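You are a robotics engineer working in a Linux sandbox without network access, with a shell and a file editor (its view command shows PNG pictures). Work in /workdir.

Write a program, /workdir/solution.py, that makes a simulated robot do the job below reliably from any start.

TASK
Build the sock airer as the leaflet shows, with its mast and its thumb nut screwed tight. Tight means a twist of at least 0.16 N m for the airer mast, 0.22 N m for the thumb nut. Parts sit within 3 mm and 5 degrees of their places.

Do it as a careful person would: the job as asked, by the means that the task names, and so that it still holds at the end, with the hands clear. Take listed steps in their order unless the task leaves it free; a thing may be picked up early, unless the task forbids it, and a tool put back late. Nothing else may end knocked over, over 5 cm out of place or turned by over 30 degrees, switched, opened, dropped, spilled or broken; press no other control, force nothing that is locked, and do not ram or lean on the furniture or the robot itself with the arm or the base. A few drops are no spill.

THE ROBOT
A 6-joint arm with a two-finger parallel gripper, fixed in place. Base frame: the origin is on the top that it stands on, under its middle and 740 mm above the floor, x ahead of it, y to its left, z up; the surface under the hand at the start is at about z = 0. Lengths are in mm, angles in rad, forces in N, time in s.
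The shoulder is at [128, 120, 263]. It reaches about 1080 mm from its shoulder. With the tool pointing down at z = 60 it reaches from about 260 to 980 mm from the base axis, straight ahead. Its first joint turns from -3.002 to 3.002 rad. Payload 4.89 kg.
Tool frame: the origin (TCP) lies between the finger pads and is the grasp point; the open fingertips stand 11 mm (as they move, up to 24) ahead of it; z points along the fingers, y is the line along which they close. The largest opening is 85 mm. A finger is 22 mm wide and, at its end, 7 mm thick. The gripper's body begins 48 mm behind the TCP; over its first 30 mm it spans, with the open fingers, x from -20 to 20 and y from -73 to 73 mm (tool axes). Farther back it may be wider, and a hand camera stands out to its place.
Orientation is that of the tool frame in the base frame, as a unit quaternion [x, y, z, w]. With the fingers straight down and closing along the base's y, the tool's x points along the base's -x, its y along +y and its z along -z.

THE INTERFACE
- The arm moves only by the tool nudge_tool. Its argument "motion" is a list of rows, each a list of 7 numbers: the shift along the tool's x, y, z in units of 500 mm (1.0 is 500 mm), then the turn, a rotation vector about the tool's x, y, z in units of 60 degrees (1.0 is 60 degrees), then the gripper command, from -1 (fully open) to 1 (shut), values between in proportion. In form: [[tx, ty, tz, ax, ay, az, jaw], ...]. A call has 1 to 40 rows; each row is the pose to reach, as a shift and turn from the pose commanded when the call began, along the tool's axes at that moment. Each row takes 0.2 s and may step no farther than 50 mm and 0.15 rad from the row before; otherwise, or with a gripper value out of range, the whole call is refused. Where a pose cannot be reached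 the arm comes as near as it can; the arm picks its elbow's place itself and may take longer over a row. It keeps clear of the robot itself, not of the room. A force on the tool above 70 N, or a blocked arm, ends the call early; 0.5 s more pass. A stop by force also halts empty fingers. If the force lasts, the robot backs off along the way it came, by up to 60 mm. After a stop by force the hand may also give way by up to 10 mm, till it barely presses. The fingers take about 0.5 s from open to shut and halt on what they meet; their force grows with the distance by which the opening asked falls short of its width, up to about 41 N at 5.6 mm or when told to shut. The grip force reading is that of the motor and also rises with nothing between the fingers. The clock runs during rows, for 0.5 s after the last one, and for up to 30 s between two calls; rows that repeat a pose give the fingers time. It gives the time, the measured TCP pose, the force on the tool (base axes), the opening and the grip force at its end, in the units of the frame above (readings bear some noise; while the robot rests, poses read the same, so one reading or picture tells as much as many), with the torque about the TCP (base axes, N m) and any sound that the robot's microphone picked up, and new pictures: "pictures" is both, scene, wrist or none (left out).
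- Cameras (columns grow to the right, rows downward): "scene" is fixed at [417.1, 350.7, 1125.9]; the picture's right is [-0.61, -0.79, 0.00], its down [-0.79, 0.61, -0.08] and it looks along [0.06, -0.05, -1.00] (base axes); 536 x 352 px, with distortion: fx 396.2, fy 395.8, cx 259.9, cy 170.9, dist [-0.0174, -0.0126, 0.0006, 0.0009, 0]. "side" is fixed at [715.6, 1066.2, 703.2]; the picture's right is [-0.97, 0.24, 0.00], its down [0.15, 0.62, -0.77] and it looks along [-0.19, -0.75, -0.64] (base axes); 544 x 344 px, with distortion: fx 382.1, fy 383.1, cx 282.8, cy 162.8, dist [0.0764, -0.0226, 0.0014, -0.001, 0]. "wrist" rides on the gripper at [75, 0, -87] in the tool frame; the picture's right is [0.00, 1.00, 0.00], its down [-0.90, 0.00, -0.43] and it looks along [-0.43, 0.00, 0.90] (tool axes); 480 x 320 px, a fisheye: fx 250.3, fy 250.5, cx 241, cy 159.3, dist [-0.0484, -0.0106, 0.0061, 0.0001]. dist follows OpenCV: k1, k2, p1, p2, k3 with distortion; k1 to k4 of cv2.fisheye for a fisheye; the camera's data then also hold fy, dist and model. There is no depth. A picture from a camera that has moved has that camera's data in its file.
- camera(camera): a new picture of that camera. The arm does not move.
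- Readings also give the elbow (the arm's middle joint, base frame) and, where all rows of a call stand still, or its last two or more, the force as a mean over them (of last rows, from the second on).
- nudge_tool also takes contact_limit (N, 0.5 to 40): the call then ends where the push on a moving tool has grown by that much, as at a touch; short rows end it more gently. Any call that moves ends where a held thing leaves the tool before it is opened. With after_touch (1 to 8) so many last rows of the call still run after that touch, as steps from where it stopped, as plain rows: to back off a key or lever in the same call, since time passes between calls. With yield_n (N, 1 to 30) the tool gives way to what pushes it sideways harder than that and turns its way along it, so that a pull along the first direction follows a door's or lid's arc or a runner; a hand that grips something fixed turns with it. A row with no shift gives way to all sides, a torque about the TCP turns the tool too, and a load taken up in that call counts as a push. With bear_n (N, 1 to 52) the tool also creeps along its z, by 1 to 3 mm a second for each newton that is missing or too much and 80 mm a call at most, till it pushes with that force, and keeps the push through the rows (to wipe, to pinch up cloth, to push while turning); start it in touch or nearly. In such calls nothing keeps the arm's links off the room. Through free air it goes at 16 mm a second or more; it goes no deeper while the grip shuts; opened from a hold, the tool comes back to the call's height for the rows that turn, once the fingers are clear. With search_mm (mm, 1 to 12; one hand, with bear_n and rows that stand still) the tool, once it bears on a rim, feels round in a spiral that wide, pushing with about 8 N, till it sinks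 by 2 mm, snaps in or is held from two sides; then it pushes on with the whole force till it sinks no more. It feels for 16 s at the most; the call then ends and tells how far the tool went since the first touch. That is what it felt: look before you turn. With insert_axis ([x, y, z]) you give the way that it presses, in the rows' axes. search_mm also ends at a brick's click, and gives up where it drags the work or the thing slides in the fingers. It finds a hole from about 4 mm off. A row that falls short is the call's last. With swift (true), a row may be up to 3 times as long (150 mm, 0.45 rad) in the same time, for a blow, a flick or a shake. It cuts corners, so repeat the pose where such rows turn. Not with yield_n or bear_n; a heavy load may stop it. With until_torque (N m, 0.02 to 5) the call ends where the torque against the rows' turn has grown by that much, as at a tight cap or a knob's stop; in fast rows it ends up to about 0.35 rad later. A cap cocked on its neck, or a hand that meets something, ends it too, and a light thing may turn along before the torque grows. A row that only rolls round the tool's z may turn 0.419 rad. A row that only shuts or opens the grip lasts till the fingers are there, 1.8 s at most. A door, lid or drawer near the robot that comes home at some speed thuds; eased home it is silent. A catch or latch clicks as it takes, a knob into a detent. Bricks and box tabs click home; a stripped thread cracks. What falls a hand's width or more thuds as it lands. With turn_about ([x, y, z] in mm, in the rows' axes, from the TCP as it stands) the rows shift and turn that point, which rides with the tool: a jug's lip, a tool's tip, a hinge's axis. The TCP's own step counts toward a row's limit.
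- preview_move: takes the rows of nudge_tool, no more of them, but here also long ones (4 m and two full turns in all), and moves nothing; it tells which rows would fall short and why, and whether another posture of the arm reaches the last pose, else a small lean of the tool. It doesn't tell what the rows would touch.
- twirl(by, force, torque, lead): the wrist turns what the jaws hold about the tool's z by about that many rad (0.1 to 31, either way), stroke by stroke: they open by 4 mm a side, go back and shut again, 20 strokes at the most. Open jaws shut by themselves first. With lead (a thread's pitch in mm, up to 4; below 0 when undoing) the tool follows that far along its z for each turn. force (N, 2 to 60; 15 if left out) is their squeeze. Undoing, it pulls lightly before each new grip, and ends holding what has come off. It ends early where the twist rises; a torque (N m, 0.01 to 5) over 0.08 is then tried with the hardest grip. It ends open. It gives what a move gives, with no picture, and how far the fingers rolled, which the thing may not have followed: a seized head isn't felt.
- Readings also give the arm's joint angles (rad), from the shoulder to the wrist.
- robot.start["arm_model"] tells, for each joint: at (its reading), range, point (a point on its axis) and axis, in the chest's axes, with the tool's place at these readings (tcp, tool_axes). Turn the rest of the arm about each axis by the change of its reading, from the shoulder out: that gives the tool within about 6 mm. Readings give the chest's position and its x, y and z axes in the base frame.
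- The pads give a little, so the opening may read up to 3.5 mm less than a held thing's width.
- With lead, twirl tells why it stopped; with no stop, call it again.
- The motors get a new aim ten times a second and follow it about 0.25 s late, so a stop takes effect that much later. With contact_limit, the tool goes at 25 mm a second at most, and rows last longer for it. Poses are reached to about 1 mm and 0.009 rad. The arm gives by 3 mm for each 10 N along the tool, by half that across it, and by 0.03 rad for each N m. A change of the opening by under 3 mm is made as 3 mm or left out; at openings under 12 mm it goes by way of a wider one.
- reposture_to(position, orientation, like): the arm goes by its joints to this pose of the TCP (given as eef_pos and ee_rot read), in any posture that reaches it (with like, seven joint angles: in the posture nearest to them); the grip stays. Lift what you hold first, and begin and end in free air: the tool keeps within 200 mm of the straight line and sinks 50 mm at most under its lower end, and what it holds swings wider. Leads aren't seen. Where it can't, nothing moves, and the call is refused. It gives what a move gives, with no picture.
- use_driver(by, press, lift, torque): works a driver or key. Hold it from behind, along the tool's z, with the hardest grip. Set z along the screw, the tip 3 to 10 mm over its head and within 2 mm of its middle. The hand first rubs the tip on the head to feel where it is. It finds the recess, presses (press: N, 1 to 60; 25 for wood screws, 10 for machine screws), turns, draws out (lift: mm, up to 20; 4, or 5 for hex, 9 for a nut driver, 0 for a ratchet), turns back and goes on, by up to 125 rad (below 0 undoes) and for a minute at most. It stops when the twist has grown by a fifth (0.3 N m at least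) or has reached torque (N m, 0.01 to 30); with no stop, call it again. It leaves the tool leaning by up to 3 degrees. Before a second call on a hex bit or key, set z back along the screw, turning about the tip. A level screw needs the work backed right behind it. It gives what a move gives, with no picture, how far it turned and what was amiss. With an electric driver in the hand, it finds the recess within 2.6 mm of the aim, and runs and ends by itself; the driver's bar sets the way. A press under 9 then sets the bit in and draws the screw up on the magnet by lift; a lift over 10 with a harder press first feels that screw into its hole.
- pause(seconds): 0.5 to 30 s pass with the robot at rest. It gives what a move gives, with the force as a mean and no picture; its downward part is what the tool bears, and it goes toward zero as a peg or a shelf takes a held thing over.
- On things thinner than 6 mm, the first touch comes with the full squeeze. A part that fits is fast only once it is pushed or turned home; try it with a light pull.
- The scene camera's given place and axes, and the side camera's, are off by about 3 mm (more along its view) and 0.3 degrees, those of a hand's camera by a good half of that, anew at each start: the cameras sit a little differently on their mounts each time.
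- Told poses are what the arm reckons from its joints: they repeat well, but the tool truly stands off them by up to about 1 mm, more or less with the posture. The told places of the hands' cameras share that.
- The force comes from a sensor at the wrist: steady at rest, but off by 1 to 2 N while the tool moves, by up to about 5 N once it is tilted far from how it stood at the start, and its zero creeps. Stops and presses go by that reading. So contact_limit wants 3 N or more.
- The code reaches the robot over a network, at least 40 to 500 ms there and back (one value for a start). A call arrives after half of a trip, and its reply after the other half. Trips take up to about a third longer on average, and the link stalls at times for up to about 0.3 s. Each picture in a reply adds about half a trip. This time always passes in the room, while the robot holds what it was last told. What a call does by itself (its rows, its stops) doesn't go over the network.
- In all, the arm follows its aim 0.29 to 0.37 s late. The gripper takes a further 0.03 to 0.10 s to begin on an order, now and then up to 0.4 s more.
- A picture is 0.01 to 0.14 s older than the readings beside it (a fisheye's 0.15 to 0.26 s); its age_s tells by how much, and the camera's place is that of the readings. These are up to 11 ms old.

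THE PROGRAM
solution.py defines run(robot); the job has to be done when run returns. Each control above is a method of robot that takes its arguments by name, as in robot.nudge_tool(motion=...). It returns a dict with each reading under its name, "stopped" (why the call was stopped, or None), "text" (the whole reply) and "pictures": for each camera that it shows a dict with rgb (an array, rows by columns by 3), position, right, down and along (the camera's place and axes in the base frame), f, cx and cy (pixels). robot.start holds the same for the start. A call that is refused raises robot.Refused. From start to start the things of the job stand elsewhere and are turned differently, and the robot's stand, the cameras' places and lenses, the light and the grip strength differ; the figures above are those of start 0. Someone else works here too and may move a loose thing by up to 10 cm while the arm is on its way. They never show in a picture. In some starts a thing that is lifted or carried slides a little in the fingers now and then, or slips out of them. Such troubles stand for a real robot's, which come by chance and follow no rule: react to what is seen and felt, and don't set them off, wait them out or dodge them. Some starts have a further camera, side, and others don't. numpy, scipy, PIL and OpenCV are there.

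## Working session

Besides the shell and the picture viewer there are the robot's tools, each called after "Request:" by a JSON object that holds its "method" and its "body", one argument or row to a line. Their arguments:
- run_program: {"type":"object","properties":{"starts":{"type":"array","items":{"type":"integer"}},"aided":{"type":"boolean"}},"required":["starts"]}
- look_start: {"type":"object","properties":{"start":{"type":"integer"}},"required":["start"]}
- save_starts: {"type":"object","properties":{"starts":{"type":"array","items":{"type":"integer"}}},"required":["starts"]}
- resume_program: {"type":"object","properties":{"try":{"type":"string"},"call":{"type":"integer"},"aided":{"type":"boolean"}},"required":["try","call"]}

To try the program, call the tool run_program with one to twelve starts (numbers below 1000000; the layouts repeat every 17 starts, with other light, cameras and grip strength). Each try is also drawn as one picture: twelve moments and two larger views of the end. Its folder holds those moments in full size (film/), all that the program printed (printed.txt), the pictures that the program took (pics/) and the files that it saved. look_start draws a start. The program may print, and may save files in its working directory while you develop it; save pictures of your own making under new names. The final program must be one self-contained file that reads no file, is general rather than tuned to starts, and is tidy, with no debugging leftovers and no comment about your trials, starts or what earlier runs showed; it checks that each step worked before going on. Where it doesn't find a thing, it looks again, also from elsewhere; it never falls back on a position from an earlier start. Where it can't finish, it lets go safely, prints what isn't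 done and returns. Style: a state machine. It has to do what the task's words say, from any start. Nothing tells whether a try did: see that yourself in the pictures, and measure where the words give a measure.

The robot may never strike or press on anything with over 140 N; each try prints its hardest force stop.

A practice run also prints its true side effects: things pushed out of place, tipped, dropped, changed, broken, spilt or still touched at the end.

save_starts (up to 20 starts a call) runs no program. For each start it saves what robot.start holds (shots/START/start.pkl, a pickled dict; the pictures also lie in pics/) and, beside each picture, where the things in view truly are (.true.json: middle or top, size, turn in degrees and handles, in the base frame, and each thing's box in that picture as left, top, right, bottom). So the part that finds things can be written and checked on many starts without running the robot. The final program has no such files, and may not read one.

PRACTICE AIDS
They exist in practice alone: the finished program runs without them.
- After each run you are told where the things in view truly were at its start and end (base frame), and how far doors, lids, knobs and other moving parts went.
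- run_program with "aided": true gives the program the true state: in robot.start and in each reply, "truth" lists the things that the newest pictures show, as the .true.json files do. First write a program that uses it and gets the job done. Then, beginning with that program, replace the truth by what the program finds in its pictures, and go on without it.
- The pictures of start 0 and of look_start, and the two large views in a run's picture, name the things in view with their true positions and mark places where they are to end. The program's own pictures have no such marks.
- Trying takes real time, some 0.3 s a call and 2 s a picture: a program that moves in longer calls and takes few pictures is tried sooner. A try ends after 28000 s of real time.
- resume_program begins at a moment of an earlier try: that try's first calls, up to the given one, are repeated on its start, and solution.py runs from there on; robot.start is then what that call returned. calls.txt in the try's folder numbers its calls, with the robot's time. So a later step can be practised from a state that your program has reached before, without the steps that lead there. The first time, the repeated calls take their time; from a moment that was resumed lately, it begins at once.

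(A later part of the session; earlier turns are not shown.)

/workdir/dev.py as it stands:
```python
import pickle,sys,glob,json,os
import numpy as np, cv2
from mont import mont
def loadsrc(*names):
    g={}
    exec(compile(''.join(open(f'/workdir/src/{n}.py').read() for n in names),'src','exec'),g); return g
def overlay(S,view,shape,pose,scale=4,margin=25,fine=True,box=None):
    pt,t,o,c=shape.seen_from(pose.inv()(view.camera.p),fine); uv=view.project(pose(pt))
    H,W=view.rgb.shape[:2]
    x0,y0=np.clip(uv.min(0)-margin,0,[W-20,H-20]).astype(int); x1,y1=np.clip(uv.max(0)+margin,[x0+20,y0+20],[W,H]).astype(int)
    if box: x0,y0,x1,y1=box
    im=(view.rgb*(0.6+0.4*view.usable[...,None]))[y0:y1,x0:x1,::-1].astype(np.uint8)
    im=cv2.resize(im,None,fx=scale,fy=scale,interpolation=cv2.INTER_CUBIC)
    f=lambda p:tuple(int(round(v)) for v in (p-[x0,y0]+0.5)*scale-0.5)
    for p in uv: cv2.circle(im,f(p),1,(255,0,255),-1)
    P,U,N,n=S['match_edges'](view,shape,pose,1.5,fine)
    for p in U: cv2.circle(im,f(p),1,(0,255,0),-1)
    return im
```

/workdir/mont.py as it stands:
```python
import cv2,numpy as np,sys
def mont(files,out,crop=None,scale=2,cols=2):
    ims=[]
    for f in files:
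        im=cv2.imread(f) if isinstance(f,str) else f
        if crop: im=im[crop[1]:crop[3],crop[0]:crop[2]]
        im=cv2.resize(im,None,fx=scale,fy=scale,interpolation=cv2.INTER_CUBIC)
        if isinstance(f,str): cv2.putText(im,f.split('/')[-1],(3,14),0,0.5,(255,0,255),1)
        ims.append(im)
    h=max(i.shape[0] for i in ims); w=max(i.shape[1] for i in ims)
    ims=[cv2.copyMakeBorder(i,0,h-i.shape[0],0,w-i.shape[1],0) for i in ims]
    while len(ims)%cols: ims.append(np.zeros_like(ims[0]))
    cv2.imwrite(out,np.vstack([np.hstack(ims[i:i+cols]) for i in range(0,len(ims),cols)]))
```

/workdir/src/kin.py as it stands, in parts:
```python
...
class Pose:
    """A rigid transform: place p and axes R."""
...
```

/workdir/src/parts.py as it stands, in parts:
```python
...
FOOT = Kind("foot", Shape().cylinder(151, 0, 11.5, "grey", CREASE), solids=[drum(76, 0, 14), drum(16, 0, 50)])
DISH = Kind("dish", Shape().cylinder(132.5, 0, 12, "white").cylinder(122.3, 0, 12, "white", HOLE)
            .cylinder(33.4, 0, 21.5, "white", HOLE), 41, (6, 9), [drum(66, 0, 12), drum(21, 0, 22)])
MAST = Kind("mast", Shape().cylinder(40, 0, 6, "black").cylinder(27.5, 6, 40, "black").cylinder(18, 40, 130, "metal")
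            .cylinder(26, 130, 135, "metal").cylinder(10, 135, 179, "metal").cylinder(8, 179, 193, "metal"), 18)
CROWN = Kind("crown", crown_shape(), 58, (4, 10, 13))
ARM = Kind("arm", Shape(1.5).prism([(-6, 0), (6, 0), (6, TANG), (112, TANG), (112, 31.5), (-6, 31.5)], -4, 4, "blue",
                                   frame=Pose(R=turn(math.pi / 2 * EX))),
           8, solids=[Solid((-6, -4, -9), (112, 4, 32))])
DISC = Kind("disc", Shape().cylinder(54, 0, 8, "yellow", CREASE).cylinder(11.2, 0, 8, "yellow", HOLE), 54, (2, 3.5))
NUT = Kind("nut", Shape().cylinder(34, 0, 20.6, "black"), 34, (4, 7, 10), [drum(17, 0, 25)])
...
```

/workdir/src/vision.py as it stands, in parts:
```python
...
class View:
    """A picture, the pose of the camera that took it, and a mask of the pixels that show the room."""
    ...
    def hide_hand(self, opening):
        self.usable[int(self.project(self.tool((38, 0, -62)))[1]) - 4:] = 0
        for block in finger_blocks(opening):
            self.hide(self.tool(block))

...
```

```bash
cd /workdir; cut -c1-190 runs/024_start2/log.txt | head -150
```

```text
SURVEY foot call 0 t 0
    view 0 scene_view call 2 tcp [ 443.3 -194.6  319.1]
    view 1 wrist_view call 4 tcp [459.9 158.4 320.6]
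    view 2 wrist_view call 7 tcp [459.5 158.4 319.7]
    view 3 wrist_view call 9 tcp [729.4 266.5 320.8]
    view 4 wrist_view call 12 tcp [729.6 265.  319.9]
    view 5 scene_view call 13 tcp [729.6 265.  319.9]
      fit leaflet 0.61 78 moved [-2.3  -2.97  0.  ] [0. 0. 1.] at [741.6  75.8   0. ]
    foot [682. 216.   0.]
    dish [440. 310.   0.]
    mast [529. 167.  20.]
    crown [718. 559.   0.]
    arm [783. 339.  22.]
    arm [812. 368.  22.]
    arm [841. 398.  22.]
    arm [474.  33.  22.]
    arm [415. -26.  22.]
    arm [444.   4.  22.]
    disc [616.  44.   0.]
    nut [339. 201.   0.]
    fixtures 21 [array([ 263., -173.,    0.]), array([-4., 98.,  0.])]
CALIBRATE foot call 13 t 21
    view 6 wrist_view call 15 tcp [682.  215.2 130. ]
      fit foot 0.93 228 moved [-1.31 -2.58  0.  ] [0. 0. 0.] at [680.8 213.1   0. ]
    view 7 wrist_view call 17 tcp [718.5 164.2 200.3]
      fit foot 0.88 194 moved [-0.5   0.87  0.  ] [0. 0. 0.] at [680.3 213.9   0. ]
    view 8 wrist_view call 19 tcp [637.  210.4 119.7]
      fit foot 0.73 218 moved [-0.31 -0.7   0.  ] [0. 0. 0.] at [680.  213.2   0. ]
    view 9 wrist_view call 21 tcp [687.2 232.  100.2]
      fit foot 0.99 217 moved [-0.44 -0.24  0.  ] [0. 0. 0.] at [679.5 213.    0. ]
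    view 10 wrist_view call 23 tcp [679.7 212.9 179.5]
      fit foot 0.73 160 moved [ 0.56 -0.78  0.  ] [0. 0. 0.] at [680.1 212.2   0. ]
    mount [ 0.01  0.01 -0.95] [-2.45 -1.99 -0.18]
CHOOSE foot call 23 t 36
GRASP dish call 23 t 36
    view 11 wrist_view call 25 tcp [438.9 308.5 108.5]
      fit dish 1.00 264 moved [-1.23 -0.44  0.12] [0.1 0.3 0. ] at [438.3 309.1   0.1]
    view 12 wrist_view call 28 tcp [438.8 309.4  32.7]
      fit dish 0.93 206 moved [ 0.19 -0.15  0.58] [ 0.1  0.2 -0. ] at [438.5 308.9   0.7]
    grip [ 0.   0.  28.3] [ 0.  0. -1.] open 61 cost 0.0 w 41.6 aside False
AIM dish call 31 t 47
    view 13 wrist_view call 33 tcp [654.5 236.2 102.2]
      fit dish 0.94 188 moved [ 0.33 -0.11  0.5 ] [ 0.3  0.3 -0. ] at [654.7 236.   74.4]
      fit foot 0.86 84 moved [-0.06  0.6   0.  ] [0. 0. 0.] at [680.1 212.8   0. ]
    grip [-0.44  0.24 27.79] [ 0. -0. -1.] seat [680.05 212.83  14.  ]
INSERT dish call 33 t 50
    #36 nudge_tool [679.7, 213.3, 42.7] F [-0.3, -0.3, 0.9] w 41.6 | stopped in row 8: the force on the tool changed by as much as was asked; the commanded pose now lies on the row's line, a
    over seat 0.9 miss [-0.01  0.28]
RELEASE dish call 36 t 55
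CHECK dish call 38 t 57
    view 14 wrist_view call 39 tcp [679.2 213.4  92.8]
      fit dish 1.00 239 moved [-0.32  0.42  0.4 ] [0.1 0.4 0. ] at [679.7 213.3  14.4]
    vs truth [ 0.1 -0.2 -0.2] tilt 0 foot [-0.9 -0.2  0. ] tilt 0
CHOOSE dish call 39 t 58
GRASP mast call 39 t 58
    view 15 wrist_view call 42 tcp [455.5  99.6 103.3]
      fit mast 0.76 193 moved [-2.73 -1.78 -0.21] [-0.4  0.3  1.4] at [526.  165.2  19.8]
    view 16 wrist_view call 45 tcp [475.8 117.9  33.6]
      fit mast 0.76 121 moved [-0.03  0.11 -0.28] [-0.9  0.9  0. ] at [526.  165.3  19.5]
    grip [13.16  0.   66.79] [-0.94  0.   -0.34] open 36 cost 0.6 w 18.1 aside False
AIM mast call 48 t 71
    view 17 wrist_view call 50 tcp [680.2 226.9 142.4]
      fit mast 0.78 79 moved [0.1  0.63 0.82] [ 0.1 -0.3 -0.2] at [680.6 262.7  85. ]
      fit foot 0.83 104 moved [0.75 0.23 0.  ] [0. 0. 0.] at [680.8 213.1   0. ]
    grip [12.24 -0.29 66.59] [-0.94  0.   -0.34] seat [680.8  213.06  42.  ]
INSERT mast call 50 t 75
    #53 nudge_tool [681.4, 225.2, 115.4] F [0.4, -0.3, 3.3] w 18.1 | stopped in row 3: the force on the tool changed by as much as was asked; the commanded pose now lies on the row's line, a
    #54 nudge_tool [680.4, 226.1, 107.9] F [1.5, -0.7, 4.5] w 18.1 | stopped in row 3: it sank and bears again, or is held from two sides; the commanded pose is now the measured one
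    over seat -0.7 miss [-0.47  0.55]
RELEASE mast call 54 t 87
CHECK mast call 56 t 89
    view 18 wrist_view call 57 tcp [680.  273.  124.2]
      fit mast 0.87 195 moved [-0.16 -0.58 -0.79] [-0.4 -0.4  0. ] at [680.6 212.5  41.2]
    vs truth [-0.2  1.1  0. ] tilt 0 foot [-0.2  1.1  0. ] tilt 0
SCREW mast call 57 t 90
    view 19 wrist_view call 59 tcp [681.3 213.9 290.2]
      fit foot 1.00 186 moved [-0.53 -0.68  0.  ] [0. 0. 0.] at [680.3 212.4   0. ]
    #66 twirl [680.2, 212.8, 181.8] F [-0.4, 0.0, 0.0] w 38.9 | fingers rolled: 10.507 / strokes: 6 / stopped: the twist at the wrist rose to the torque asked for
    vs truth [-0.7  0.4 -6. ] tilt 0 foot [-0.7  0.4  0. ] tilt 0
CHOOSE mast call 68 t 203
GRASP crown call 68 t 203
    view 20 wrist_view call 70 tcp [716.1 558.5 103.2]
      fit crown 1.00 109 moved [-5.54 -7.24  1.05] [ 0.9 -0.5  0. ] at [712.  551.6   1. ]
      fit crown 0.63 180 moved [-0.05  0.25  0.09] [-0.2 -0.  -3.2] at [711.9 551.8   1.1]
      fit crown 0.98 277 moved [-0.03  0.3  -0.27] [-0.3  0.1  7.6] at [712.  551.8   0.8]
      fit crown 0.98 277 moved [-0.02  0.29 -0.25] [-0.2  0.3 -4.4] at [712.  551.8   0.8]
      fit crown 0.70 198 moved [-0.06  0.26  0.01] [-0.2  0.2 -3.7] at [711.9 551.8   1.1]
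      fit crown 0.65 185 moved [-0.05  0.28  0.01] [-0.2 -0.   2.3] at [712.  551.8   1.1]
    view 21 wrist_view call 73 tcp [712.3 551.8  28.1]
      fit crown 1.00 109 moved [-0.34 -0.06  0.27] [0.1 0.1 0. ] at [711.6 551.8   1. ]
      fit crown 0.66 189 moved [ 0.24  0.04 -0.3 ] [-0.5 -0.  -1.1] at [711.9 551.8   0.7]
      fit crown 0.66 190 moved [ 0.25  0.03 -0.34] [-0.5  0.   0. ] at [711.9 551.8   0.7]
      fit crown 0.99 283 moved [ 0.25  0.04 -0.38] [-0.6  0.1 -0.2] at [711.9 551.8   0.7]
      fit crown 0.72 207 moved [ 0.23  0.03 -0.33] [-0.6  0.1 -7.9] at [711.9 551.8   0.7]
      fit crown 0.66 188 moved [ 0.24  0.03 -0.31] [-0.5 -0.   0.8] at [711.9 551.8   0.7]
    grip [ 0.   0.  23.4] [ 0.  0. -1.] open 78 cost 0.0 w 57.5 aside False
AIM crown call 76 t 215
    view 22 wrist_view call 78 tcp [681.7 213.2 279.7]
      fit crown 0.99 217 moved [ 0.29  0.45 -0.43] [-0.2  0.1  0.1] at [681.9 213.5 255.9]
      fit foot 1.00 150 moved [-0.36  0.52  0.  ] [0. 0. 0.] at [679.9 212.9   0. ]
    grip [-0.58 -0.25 23.82] [ 0.  0. -1.] seat [679.91 212.9  171.  ]
INSERT crown call 78 t 221
    #82 nudge_tool [679.2, 211.8, 195.7] F [-0.9, -0.4, 1.3] w 57.5 | stopped in row 12: the force on the tool changed by as much as was asked; the commanded pose now lies on the row's line,
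    over seat 0.9 miss [-0.49 -0.45]
RELEASE crown call 82 t 231
CHECK crown call 84 t 234
    view 23 wrist_view call 85 tcp [679.2 211.9 245.5]
      fit crown 0.94 269 moved [-0.38 -0.29  0.76] [ 0.4 -0.1  0. ] at [679.5 212.6 171.8]
      fit crown 0.95 271 moved [-0.35 -0.21  0.57] [ 0.4 -0.1  0. ] at [679.6 212.7 171.6]
    vs truth [-0.5 -0.4  0.6] tilt 0 foot [-1.1  0.9  0. ] tilt 0
CHOOSE crown call 85 t 234
GRASP arm call 85 t 235
    view 24 wrist_view call 87 tcp [798.6 323.8 146.4]
      fit arm 0.82 127 moved [-1.86  1.16  0.04] [-0.1 -0.1 -0.6] at [780.9 340.5  22.5]
    view 25 wrist_view call 90 tcp [795.3 326.2  70.1]
      fit arm 0.93 114 moved [ 3.66 -4.12  0.35] [-0.1 -0.1  0. ] at [784.6 336.3  22.9]
  TROUBLE Trouble('it has moved')
    grip [21.   0.  43.5] [ 0.  0. -1.] open 26 cost 0.0 w 25.7 aside False
RECOVER arm call 90 t 244
GRASP arm call 92 t 246
    view 26 wrist_view call 94 tcp [799.2 321.6 146.3]
      fit arm 0.87 134 moved [-2.06  1.76 -0.57] [0.  0.2 0.4] at [782.5 338.1  22.3]
    view 27 wrist_view call 97 tcp [797.5 323.2  69.9]
      fit arm 0.92 119 moved [ 1.86 -1.55 -0.09] [-0.1 -0.1 -0.4] at [784.4 336.5  22.2]
    grip [21.   0.  43.5] [ 0.  0. -1.] open 26 cost 0.0 w 8.1 aside False
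AIM arm call 100 t 255
    view 28 wrist_view call 103 tcp [628.3 233.5 263.8]
      fit arm 1.00 55 moved [ 3.75 -1.71 -1.62] [-0.7 -1.5  0.1] at [651.4 223.8 218.7]
      fit foot 1.00 145 moved [-0.49 -0.43  0.  ] [0. 0. 0.] at [679.4 212.5   0. ]
      fit crown 0.91 210 moved [ 1.24  0.3  -0.51] [-0.  -0.3 -0.1] at [680.3 212.6 171.1]
    grip [23.86 -0.12 45.8 ] [ 0.03 -0.   -1.  ] seat [662.77 219.92 176.98]
INSERT arm call 103 t 266
    #115 nudge_tool [640.7, 229.7, 238.2] F [-0.9, 0.1, 0.5] w 8.1 | stopped in row 3: the force on the tool changed by as much as was asked; the commanded pose now lies on the row's line, a
    #123 nudge_tool [640.4, 228.7, 238.0] F [-1.0, 0.1, 0.9] w 8.1 | stopped in row 3: the force on the tool changed by as much as was asked; the commanded pose now lies on the row's line, a
    #129 nudge_tool [640.3, 228.6, 238.1] F [-0.7, 0.4, 0.3] w 8.1 | stopped in row 3: the force on the tool changed by as much as was asked; the commanded pose now lies on the row's line, a
    #131 nudge_tool [639.6, 228.9, 220.6] F [-0.3, 0.6, 1.1] w 8.1 | stopped in row 3: it sank and bears again, or is held from two sides; the commanded pose is now the measured one
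    over seat -2.0 miss [-0.7  -0.14]
RELEASE arm call 131 t 310
CHECK arm call 133 t 313
    view 29 wrist_view call 134 tcp [640.  228.1 270.4]
      fit arm 0.49 75 moved [-2.95  1.49 -4.73] [-2.2 -4.3  0.8] at [659.8 221.4 172.2]
    vs truth [-0.1  1.5  3.8] tilt 6 foot [-1.6  0.5  0. ] tilt 0
CHOOSE arm call 134 t 314
GRASP arm call 134 t 314
    view 30 wrist_view call 137 tcp [826.8 353.2 146.5]
      fit arm 0.82 127 moved [-1.45  2.41  0.15] [-0.1 -0.2 -1.2] at [810.3 370.7  22.6]
    view 31 wrist_view call 140 tcp [824.5 355.8  70.5]
      fit arm 0.84 103 moved [ 3.76 -4.71  0.29] [-0.1  0.   0.1] at [814.1 366.   22.9]
  TROUBLE Trouble('it has moved')
    grip [21.   0.  43.5] [ 0.  0. -1.] open 26 cost 0.0 w 25.9 aside False
```

View /workdir/runs/024_start2/film.png

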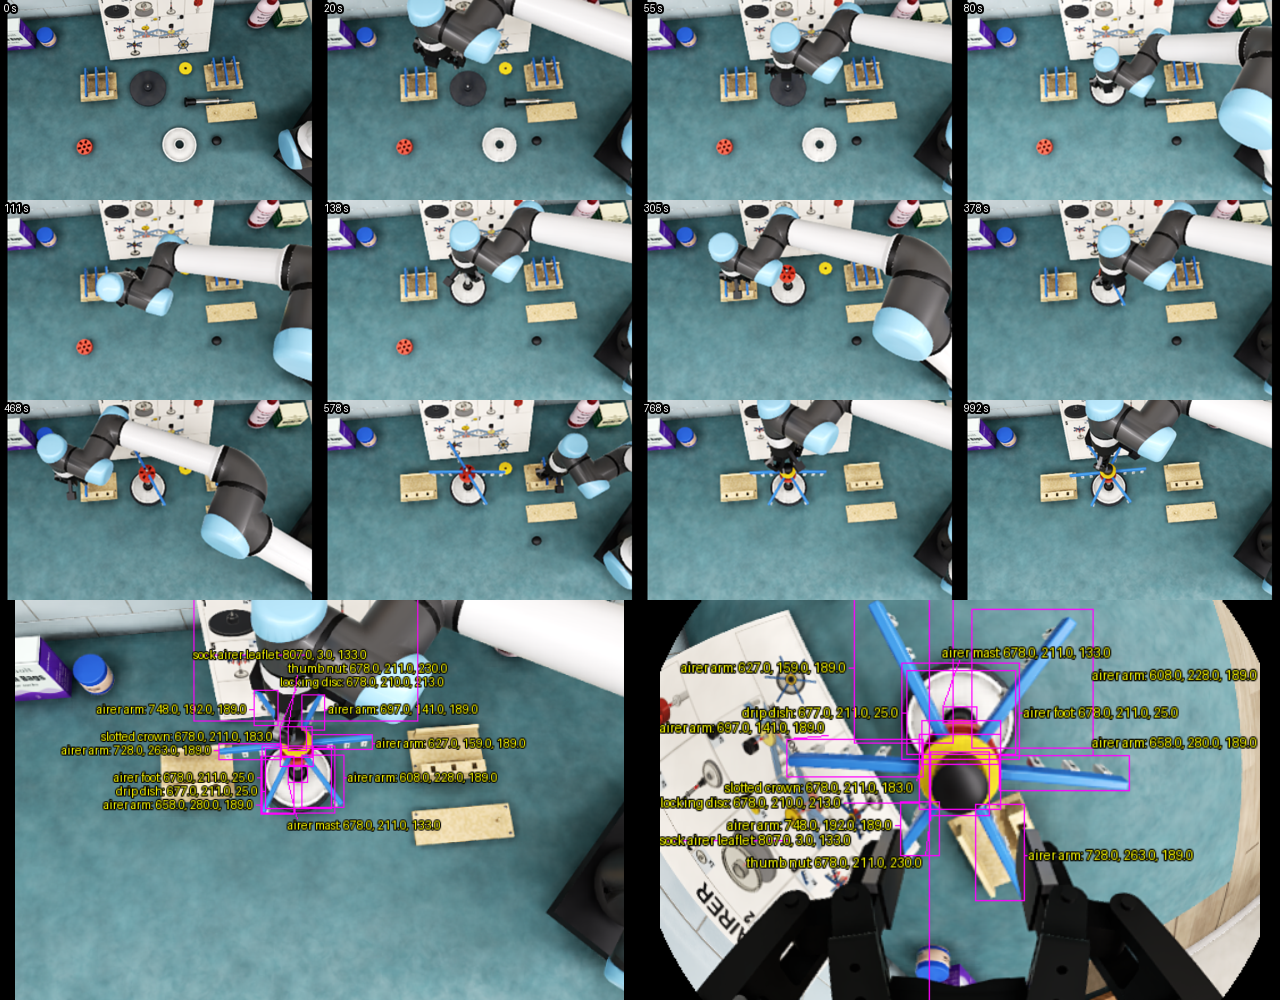

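```bash
cd /workdir; cut -c1-150 runs/024_start2/log.txt | sed -n '151,500p' | grep -v "view \|RELEASE\|CHOOSE\|RECOVER\|fit foot" | sed 's/stopped in row [0-9]*: //; s/the force on the tool changed.*/touch/; s/nudge_tool //' | tail -150
```

```text
GRASP arm call 142 t 327
      fit arm 0.81 125 moved [-4.13  4.6   0.57] [-0.1 -0.1 -0.1] at [809.9 370.6  23.5]
      fit arm 0.78 97 moved [ 4.09 -4.57  0.39] [-0.1  0.   0.1] at [814.  366.   23.9]
  TROUBLE Trouble('it has moved')
    grip [21.   0.  43.5] [ 0.  0. -1.] open 26 cost 0.0 w 25.9 aside False
GRASP arm call 149 t 334
      fit arm 0.82 127 moved [-2.29  2.37 -0.52] [0.1 0.1 0.2] at [811.7 368.4  23.4]
      fit arm 0.94 120 moved [ 2.28 -2.22 -0.15] [-0.2 -0.1 -0.4] at [814.  366.2  23.2]
    grip [21.   0.  43.5] [ 0.  0. -1.] open 26 cost 0.0 w 8.1 aside False
AIM arm call 157 t 345
      fit arm 0.86 43 moved [-4.67  2.07 -1.61] [ 0.4  0.9 -0.1] at [706.5 201.6 219.3]
      fit crown 0.91 192 moved [-1.07 -0.22  0.58] [-1.2 -2.5  0.2] at [680.3 212.8 171.6]
    grip [25.35 -0.04 45.56] [ 0.02 -0.   -1.  ] seat [697.54 205.54 178.61]
INSERT arm call 159 t 349
    #171 [718.4, 196.7, 224.3] F [-0.2, 0.4, -0.1] w 8.1 | touch
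    over seat -1.2 miss [0.   0.25]
CHECK arm call 173 t 369
      fit arm 0.75 116 moved [ 2.19 -0.73 -1.36] [ 0.2  0.5 -0.2] at [699.7 204.8 177.3]
    vs truth [-1.2  0.3  5.3] tilt 3 foot [-0.5  0.9  0. ] tilt 0
GRASP arm call 174 t 370
      fit arm 0.95 146 moved [-1.51  1.31 -0.01] [-0.1  0.1 -0.1] at [840.  399.3  22.5]
      fit arm 0.93 116 moved [ 4.36 -3.64  0.06] [-0.  -0.  -0.6] at [844.3 395.7  22.5]
  TROUBLE Trouble('it has moved')
    grip [21.   0.  43.5] [ 0.  0. -1.] open 26 cost 0.0 w 25.9 aside False
GRASP arm call 181 t 378
      fit arm 0.89 137 moved [-1.91  1.98 -0.79] [ 0.2  0.  -0.1] at [842.4 397.7  21.8]
      fit arm 0.91 117 moved [ 1.7  -1.89  0.08] [-0.  -0.   0.2] at [844.1 395.8  21.8]
    grip [21.   0.  43.5] [ 0.  0. -1.] open 26 cost 0.0 w 8.1 aside False
AIM arm call 189 t 387
      fit arm 0.82 46 moved [ 4.07  2.91 -1.6 ] [ 1.6 -2.2  0.4] at [654.6 196.1 216.9]
      fit crown 0.88 169 moved [ 1.39  0.12 -0.25] [-0.6  1.4 -0.2] at [681.  212.2 171.4]
    grip [23.77 -0.21 46.39] [ 0.05 -0.   -1.  ] seat [665.71 200.87 177.29]
INSERT arm call 191 t 393
    #203 [644.8, 188.4, 238.4] F [-0.3, 0.3, 0.0] w 8.1 | touch
    #204 [646.4, 184.0, 220.4] F [-0.1, 1.6, 1.9] w 8.1 | : [[1.0, 0.0, 0.0], [0.0, 1.0, 0.0], [0.0, 0.0, 1.0]]
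    over seat -2.7 miss [ 0.76 -2.06]
CHECK arm call 206 t 449
      fit arm 0.75 116 moved [-3.38 -3.86  1.28] [0.7 2.1 3.6] at [662.3 197.  178.6]
    vs truth [-3.8  4.1  4. ] tilt 6 foot [-1.2  0.2  0. ] tilt 0
GRASP arm call 207 t 449
      fit arm 0.88 136 moved [ 1.34 -2.76 -0.34] [0.1 0.1 0.5] at [475.   29.9  22.2]
      fit arm 0.82 104 moved [ 1.07 -1.31  0.67] [-0.   0.  -0.1] at [476.1  28.6  22.8]
    grip [21.   0.  43.5] [ 0.  0. -1.] open 26 cost 0.0 w 8.1 aside False
AIM arm call 215 t 459
      fit arm 0.93 53 moved [-4.23 -2.97 -0.8 ] [-1.5  2.1  0.2] at [703.6 231.  218.7]
      fit crown 0.87 149 moved [-0.74 -1.25  0.3 ] [ 1.9 -1.1  3.3] at [680.5 212.1 171.7]
    grip [24.15 -0.26 45.46] [ 0.04 -0.   -1.  ] seat [694.63 224.36 178.44]
INSERT arm call 217 t 465
    #229 [711.0, 238.9, 225.7] F [-0.2, 0.5, -0.7] w 8.1 | touch
    over seat 0.8 miss [-0.03 -0.26]
CHECK arm call 231 t 483
      fit arm 0.77 119 moved [ 0.1  -0.89 -1.46] [-2.9  2.9 -0.7] at [694.7 223.5 177. ]
    vs truth [-1.6  0.7  4.5] tilt 3 foot [-1.   1.3  0. ] tilt 0
GRASP arm call 232 t 484
      fit arm 0.82 126 moved [-1.53 -1.66  0.24] [-0.2 -0.1  0.9] at [442.4   2.6  22.7]
      fit arm 0.82 102 moved [ 4.37 -3.76 -0.7 ] [-0.1 -0.1 -0.7] at [446.8  -1.2  22. ]
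  TROUBLE Trouble('it has moved')
    grip [21.   0.  43.5] [ 0.  0. -1.] open 26 cost 0.0 w 25.9 aside False
GRASP arm call 239 t 493
      fit arm 0.84 129 moved [-4.2   4.41  0.29] [-0.1 -0.1  0.6] at [442.6   3.2  22.3]
      fit arm 0.92 115 moved [ 4.08 -4.55  0.28] [-0.  -0.  -0.1] at [446.7  -1.3  22.6]
  TROUBLE Trouble('it has moved')
    grip [21.   0.  43.5] [ 0.  0. -1.] open 26 cost 0.0 w 25.9 aside False
GRASP arm call 246 t 500
      fit arm 0.82 126 moved [-1.91  2.21 -0.4 ] [0.  0.1 0.3] at [444.8   0.9  22.2]
      fit arm 0.87 111 moved [ 1.69 -2.22  0.26] [-0.  -0.  -0.3] at [446.4  -1.4  22.5]
    grip [21.   0.  43.5] [ 0.  0. -1.] open 26 cost 0.0 w 8.1 aside False
AIM arm call 254 t 509
      fit arm 0.95 54 moved [ 0.78 -4.41 -3.48] [-2.5 -0.4  0.1] at [673.6 240.3 216.3]
      fit crown 0.76 113 moved [ 0.68 -0.37 -0.43] [-0.7  0.7 -0.6] at [680.3 211.4 171.3]
    grip [23.38 -0.12 48.07] [ 0.04 -0.   -1.  ] seat [676.85 230.14 177.08]
INSERT arm call 257 t 517
    #269 [670.5, 253.9, 238.4] F [-0.6, 0.2, -0.7] w 8.1 | touch
    #270 [669.6, 256.2, 220.8] F [2.7, -1.3, 1.8] w 8.1 | : [[1.0, 0.0, 0.0], [0.0, 1.0, 0.0], [0.0, 0.0, 1.0]]
    over seat -3.2 miss [-1.25  1.15]
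CHECK arm call 272 t 573
      fit arm 0.75 115 moved [ 0.41  0.49 -0.22] [-1.8 -1.2  2.5] at [677.3 230.6 176.9]
    vs truth [1.4 0.4 0.6] tilt 3 foot [-1.9  1.   0. ] tilt 0
GRASP arm call 273 t 574
      fit arm 0.94 144 moved [ 0.01 -3.6  -0.59] [0.2 0.1 1.2] at [415.3 -29.4  21.9]
      fit arm 0.92 117 moved [ 1.89 -1.86  0.01] [-0.  -0.  -0.2] at [417.2 -31.2  21.9]
    grip [21.   0.  43.5] [ 0.  0. -1.] open 26 cost 0.0 w 8.1 aside False
AIM arm call 282 t 588
      fit arm 0.84 41 moved [-0.88  5.45 -0.65] [0.1 0.  0. ] at [684.9 183.9 218. ]
      fit crown 0.75 98 moved [-0.81  1.6  -0.07] [-0.1  0.6  2.3] at [680.5 212.5 171.2]
    grip [26.44 -0.07 44.17] [ 0.  0. -1.] seat [684.41 194.   177.35]
INSERT arm call 284 t 593
    #288 [689.4, 168.7, 221.2] F [-1.5, 0.0, 0.8] w 8.1 | touch
    over seat -0.5 miss [0.49 0.38]
CHECK arm call 290 t 604
      fit arm 0.88 136 moved [ 0.83 -2.81 -3.49] [2.2 1.2 0.2] at [685.2 191.2 173.9]
    vs truth [-1.6  0.2  1.8] tilt 3 foot [-0.8  0.6  0. ] tilt 0
GRASP disc call 291 t 605
      fit disc 0.90 127 moved [ 0.87  1.06 -0.51] [-1.3 -1.3  0. ] at [616.6  44.9  -0.5]
      fit disc 0.97 138 moved [-0.19 -0.06 -0.07] [0.7 0.5 0. ] at [616.4  44.8  -0.6]
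    grip [ 0.   0.  23.7] [ 0.  0. -1.] open 74 cost 0.4 w 52.1 aside False
AIM disc call 299 t 617
      fit disc 0.91 98 moved [-0.06 -0.02 -0.47] [-0.3 -0.6 -0. ] at [679.8 213.1 254.8]
    grip [ 0.3  -0.11 24.17] [-0.01  0.01 -1.  ] seat [680.56 212.76 209.  ]
INSERT disc call 301 t 622
    #306 [681.3, 212.7, 232.8] F [-1.6, 0.2, 1.6] w 52.1 | touch
    over seat -0.4 miss [ 0.44 -0.02]
CHECK disc call 308 t 635
      fit disc 0.82 116 moved [-0.63  0.83  1.34] [ 0.1 -0.1  0. ] at [679.9 213.6 210.3]
    vs truth [-0.4 -0.2 -1. ] tilt 0 foot [-0.4  0.8  0. ] tilt 0
GRASP nut call 309 t 636
      fit nut 1.00 71 moved [-3.29  4.36  1.64] [-0.1 -0.8  0. ] at [335.2 204.9   1.6]
      fit nut 1.00 71 moved [-0.28 -0.26  0.47] [-0.7 -2.4 -0. ] at [335.  204.7   2.1]
    grip [ 2.61 -0.7  28.56] [-0.17  0.04 -0.98] open 54 cost 0.7 w 34.0 aside False
AIM nut call 317 t 648
      fit nut 1.00 35 moved [-0.24 -0.07 -1.16] [ 0.   0.1 -0. ] at [683.9 211.2 253.6]
    grip [ 2.92 -0.67 29.7 ] [-0.17  0.05 -0.99] seat [680.49 212.37 223.  ]
INSERT nut call 319 t 653
  TROUBLE Trouble('it stays 3 mm over its seat')
    #323 [682.4, 212.1, 255.5] F [-0.8, 0.9, -1.8] w 34.0 | touch
    #324 [682.2, 211.7, 255.6] F [0.8, 3.1, -1.7] w 34.0 | it sank and bears again, or is held from two sides; the comman
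    over seat 2.9 miss [-1.08  0.14]
AIM nut call 325 t 679
      fit nut 1.00 36 moved [ 0.91 -0.38 -4.18] [-0.2 -0.9 -0. ] at [683.9 210.6 250. ]
    grip [ 2.92 -0.56 33.92] [-0.18  0.05 -0.98] seat [678.64 210.97 223.  ]
INSERT nut call 327 t 681
  TROUBLE Trouble('it stays 3 mm over its seat')
    #330 [681.7, 210.2, 263.6] F [-0.9, 0.4, 0.0] w 34.0 | touch
    #331 [680.5, 209.7, 259.6] F [0.8, 3.5, 0.0] w 34.0 | it sank and bears again, or is held from two sides; the command
    #332 [681.0, 209.3, 259.6] F [-1.4, 5.3, -0.5] w 34.0 | it sank and bears again, or is held from two sides; the comma
    over seat 2.7 miss [-0.41 -0.67]
AIM nut call 333 t 736
      fit nut 0.97 35 moved [-0.04 -0.02 -0.27] [-0.1 -0.2 -0. ] at [681.8 209.1 254.7]
    grip [ 3.1  -0.61 34.17] [-0.18  0.05 -0.98] seat [678.43 210.86 223.  ]
INSERT nut call 335 t 739
  TROUBLE Trouble('it stays 2 mm over its seat')
    #339 [681.0, 210.5, 259.4] F [-1.0, 0.8, 0.4] w 34.0 | touch
    #340 [680.7, 210.1, 259.4] F [2.6, 3.0, -3.0] w 34.0 | it sank and bears again, or is held from two sides; the comman
    over seat 2.2 miss [-1.    0.04]
AIM nut call 341 t 791
      fit nut 1.00 38 moved [ 0.75 -0.22 -3.71] [-0.2 -0.7 -0. ] at [682.6 209.2 251. ]
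    grip [ 3.25 -0.68 37.9 ] [-0.2   0.05 -0.98] seat [677.67 210.71 223.  ]
INSERT nut call 343 t 793
    #346 [680.5, 209.9, 262.7] F [-1.1, 0.7, 0.5] w 33.2 | touch
    #347 [679.8, 209.4, 262.8] F [2.2, 3.6, -1.9] w 33.2 | it sank and bears again, or is held from two sides; the comman
    over seat 1.9 miss [-0.96 -0.31]
CHECK nut call 349 t 818
      fit nut 0.97 69 moved [-0.28  0.16  1.47] [ 0.  -1.3  0. ] at [677.4 210.9 224.5]
    vs truth [-0.3 -0.3 -1.5] tilt 0 foot [-0.3 -0.3  0. ] tilt 0
SCREW nut call 350 t 819
    #357 twirl [677.6, 210.7, 244.4] F [-1.2, -0.4, 0.2] w 51.3 | fingers rolled: 3.979 / strokes: 4 / stopped: the twist at the wrist rose to the tor
    vs truth [-0.2 -0.1 -7.5] tilt 0 foot [-0.2 -0.1  0. ] tilt 0
```

```bash
cd /workdir; cat > lg.py <<'EOF'
from dev import *
S=loadsrc('kin','vision','parts','plan','hand','job'); globals().update(S)
np.set_printoptions(suppress=True,linewidth=200,precision=2)
KINDS={k.name:k for k in (FOOT,DISH,MAST,CROWN,ARM,DISC,NUT)}
def load(run):
    d=glob.glob(f'/workdir/runs/{int(run):03d}_*')[0]; return pickle.load(open(d+'/log.pkl','rb'))
def view_of(e):
    pic=dict(e['pic']); pic['rgb']=cv2.imdecode(pic['rgb'],1)
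    v=View(pic,Pose(*e['cam']),e['tool'] and Pose(*e['tool']))
    if e['tool']: v.hide_hand(e['width'])
    else: v.usable=cv2.imdecode(e['usable'],0).astype(np.float32)
    return v
def show(e,i=-1,scale=3,margin=25):
    v=view_of(e); f=e['fits'][i]; return overlay(S,v,KINDS[f[0]].shape,Pose(f[3],f[4]),scale=scale,margin=margin)
def whole(e): return cv2.imdecode(e['pic']['rgb'],1)[:,:,::-1].copy()
if __name__=='__main__':
    L,_=load(sys.argv[1]); ims=[]
    for a in sys.argv[2:]:
        if ':' in a: n,i=a.split(':'); ims.append(show(L[int(n)],int(i)))
        else: ims.append(whole(L[int(a)]))
    mont(ims,'v/a.png',scale=1,cols=min(len(ims),4 if ':' in sys.argv[2] else 2))
EOF
python3 lg.py 24 24:0 25:0 28:0 29:0
```

```text
(no output)
```

View /workdir/v/a.png

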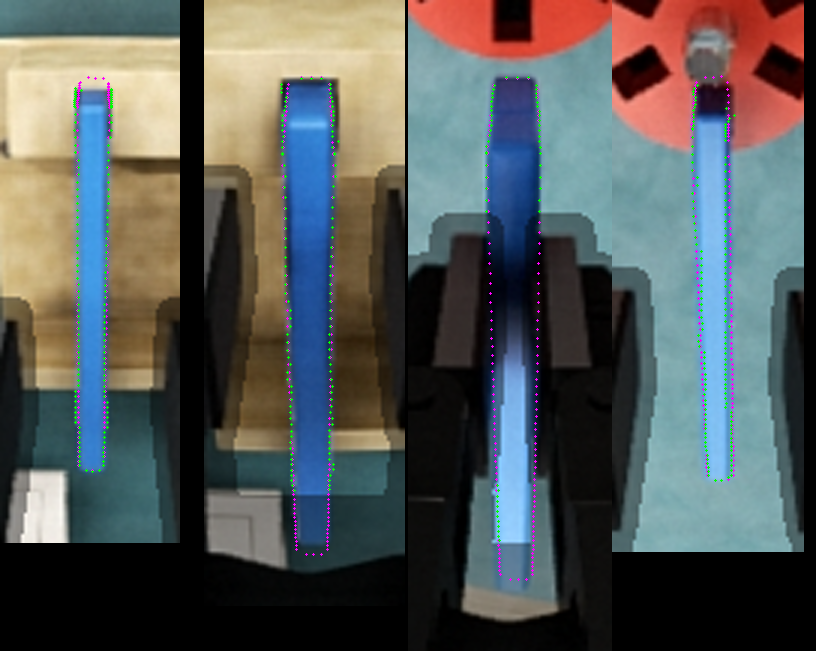

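```bash
cd /workdir; cat > t13.py <<'EOF'
from lg import *
L,_=load(24)
for i,e in enumerate(L):
    if e['part'] in('nut',) : print(i,e['state'],e['width'],[f[0] for f in e['fits']])
ims=[]
for i in (6,12,17,28):
    v=view_of(L[i]); im=(255*(v.rgb/255)**0.5)[170:,100:380,::-1].astype(np.uint8).copy(); u=v.usable[170:,100:380]
    im=cv2.resize(im,None,fx=2,fy=2); c,_=cv2.findContours(cv2.resize(u,None,fx=2,fy=2,interpolation=0).astype(np.uint8),cv2.RETR_LIST,cv2.CHAIN_APPROX_NONE); cv2.drawContours(im,c,-1,(255,0,255),1); ims.append(im)
mont(ims,'v/a.png',scale=1)
n=[i for i,e in enumerate(L) if e['part']=='nut']
mont([show(L[n[0]],0,5,12),show(L[n[1]],0,3,12),show(L[n[2]],0,3,12),show(L[n[-2]],0,4,12)],'v/b.png',scale=1,cols=4)
EOF
python3 t13.py
```

```text
64 GRASP 54.3 ['nut']
65 GRASP 54.3 ['nut']
66 AIM 34.0 ['nut', 'foot']
67 AIM 34.0 ['nut', 'foot']
68 AIM 34.0 ['nut', 'foot']
69 AIM 33.2 ['nut', 'foot']
70 CHECK 54.3 ['nut']
71 SCREW 48.3 ['foot']
```

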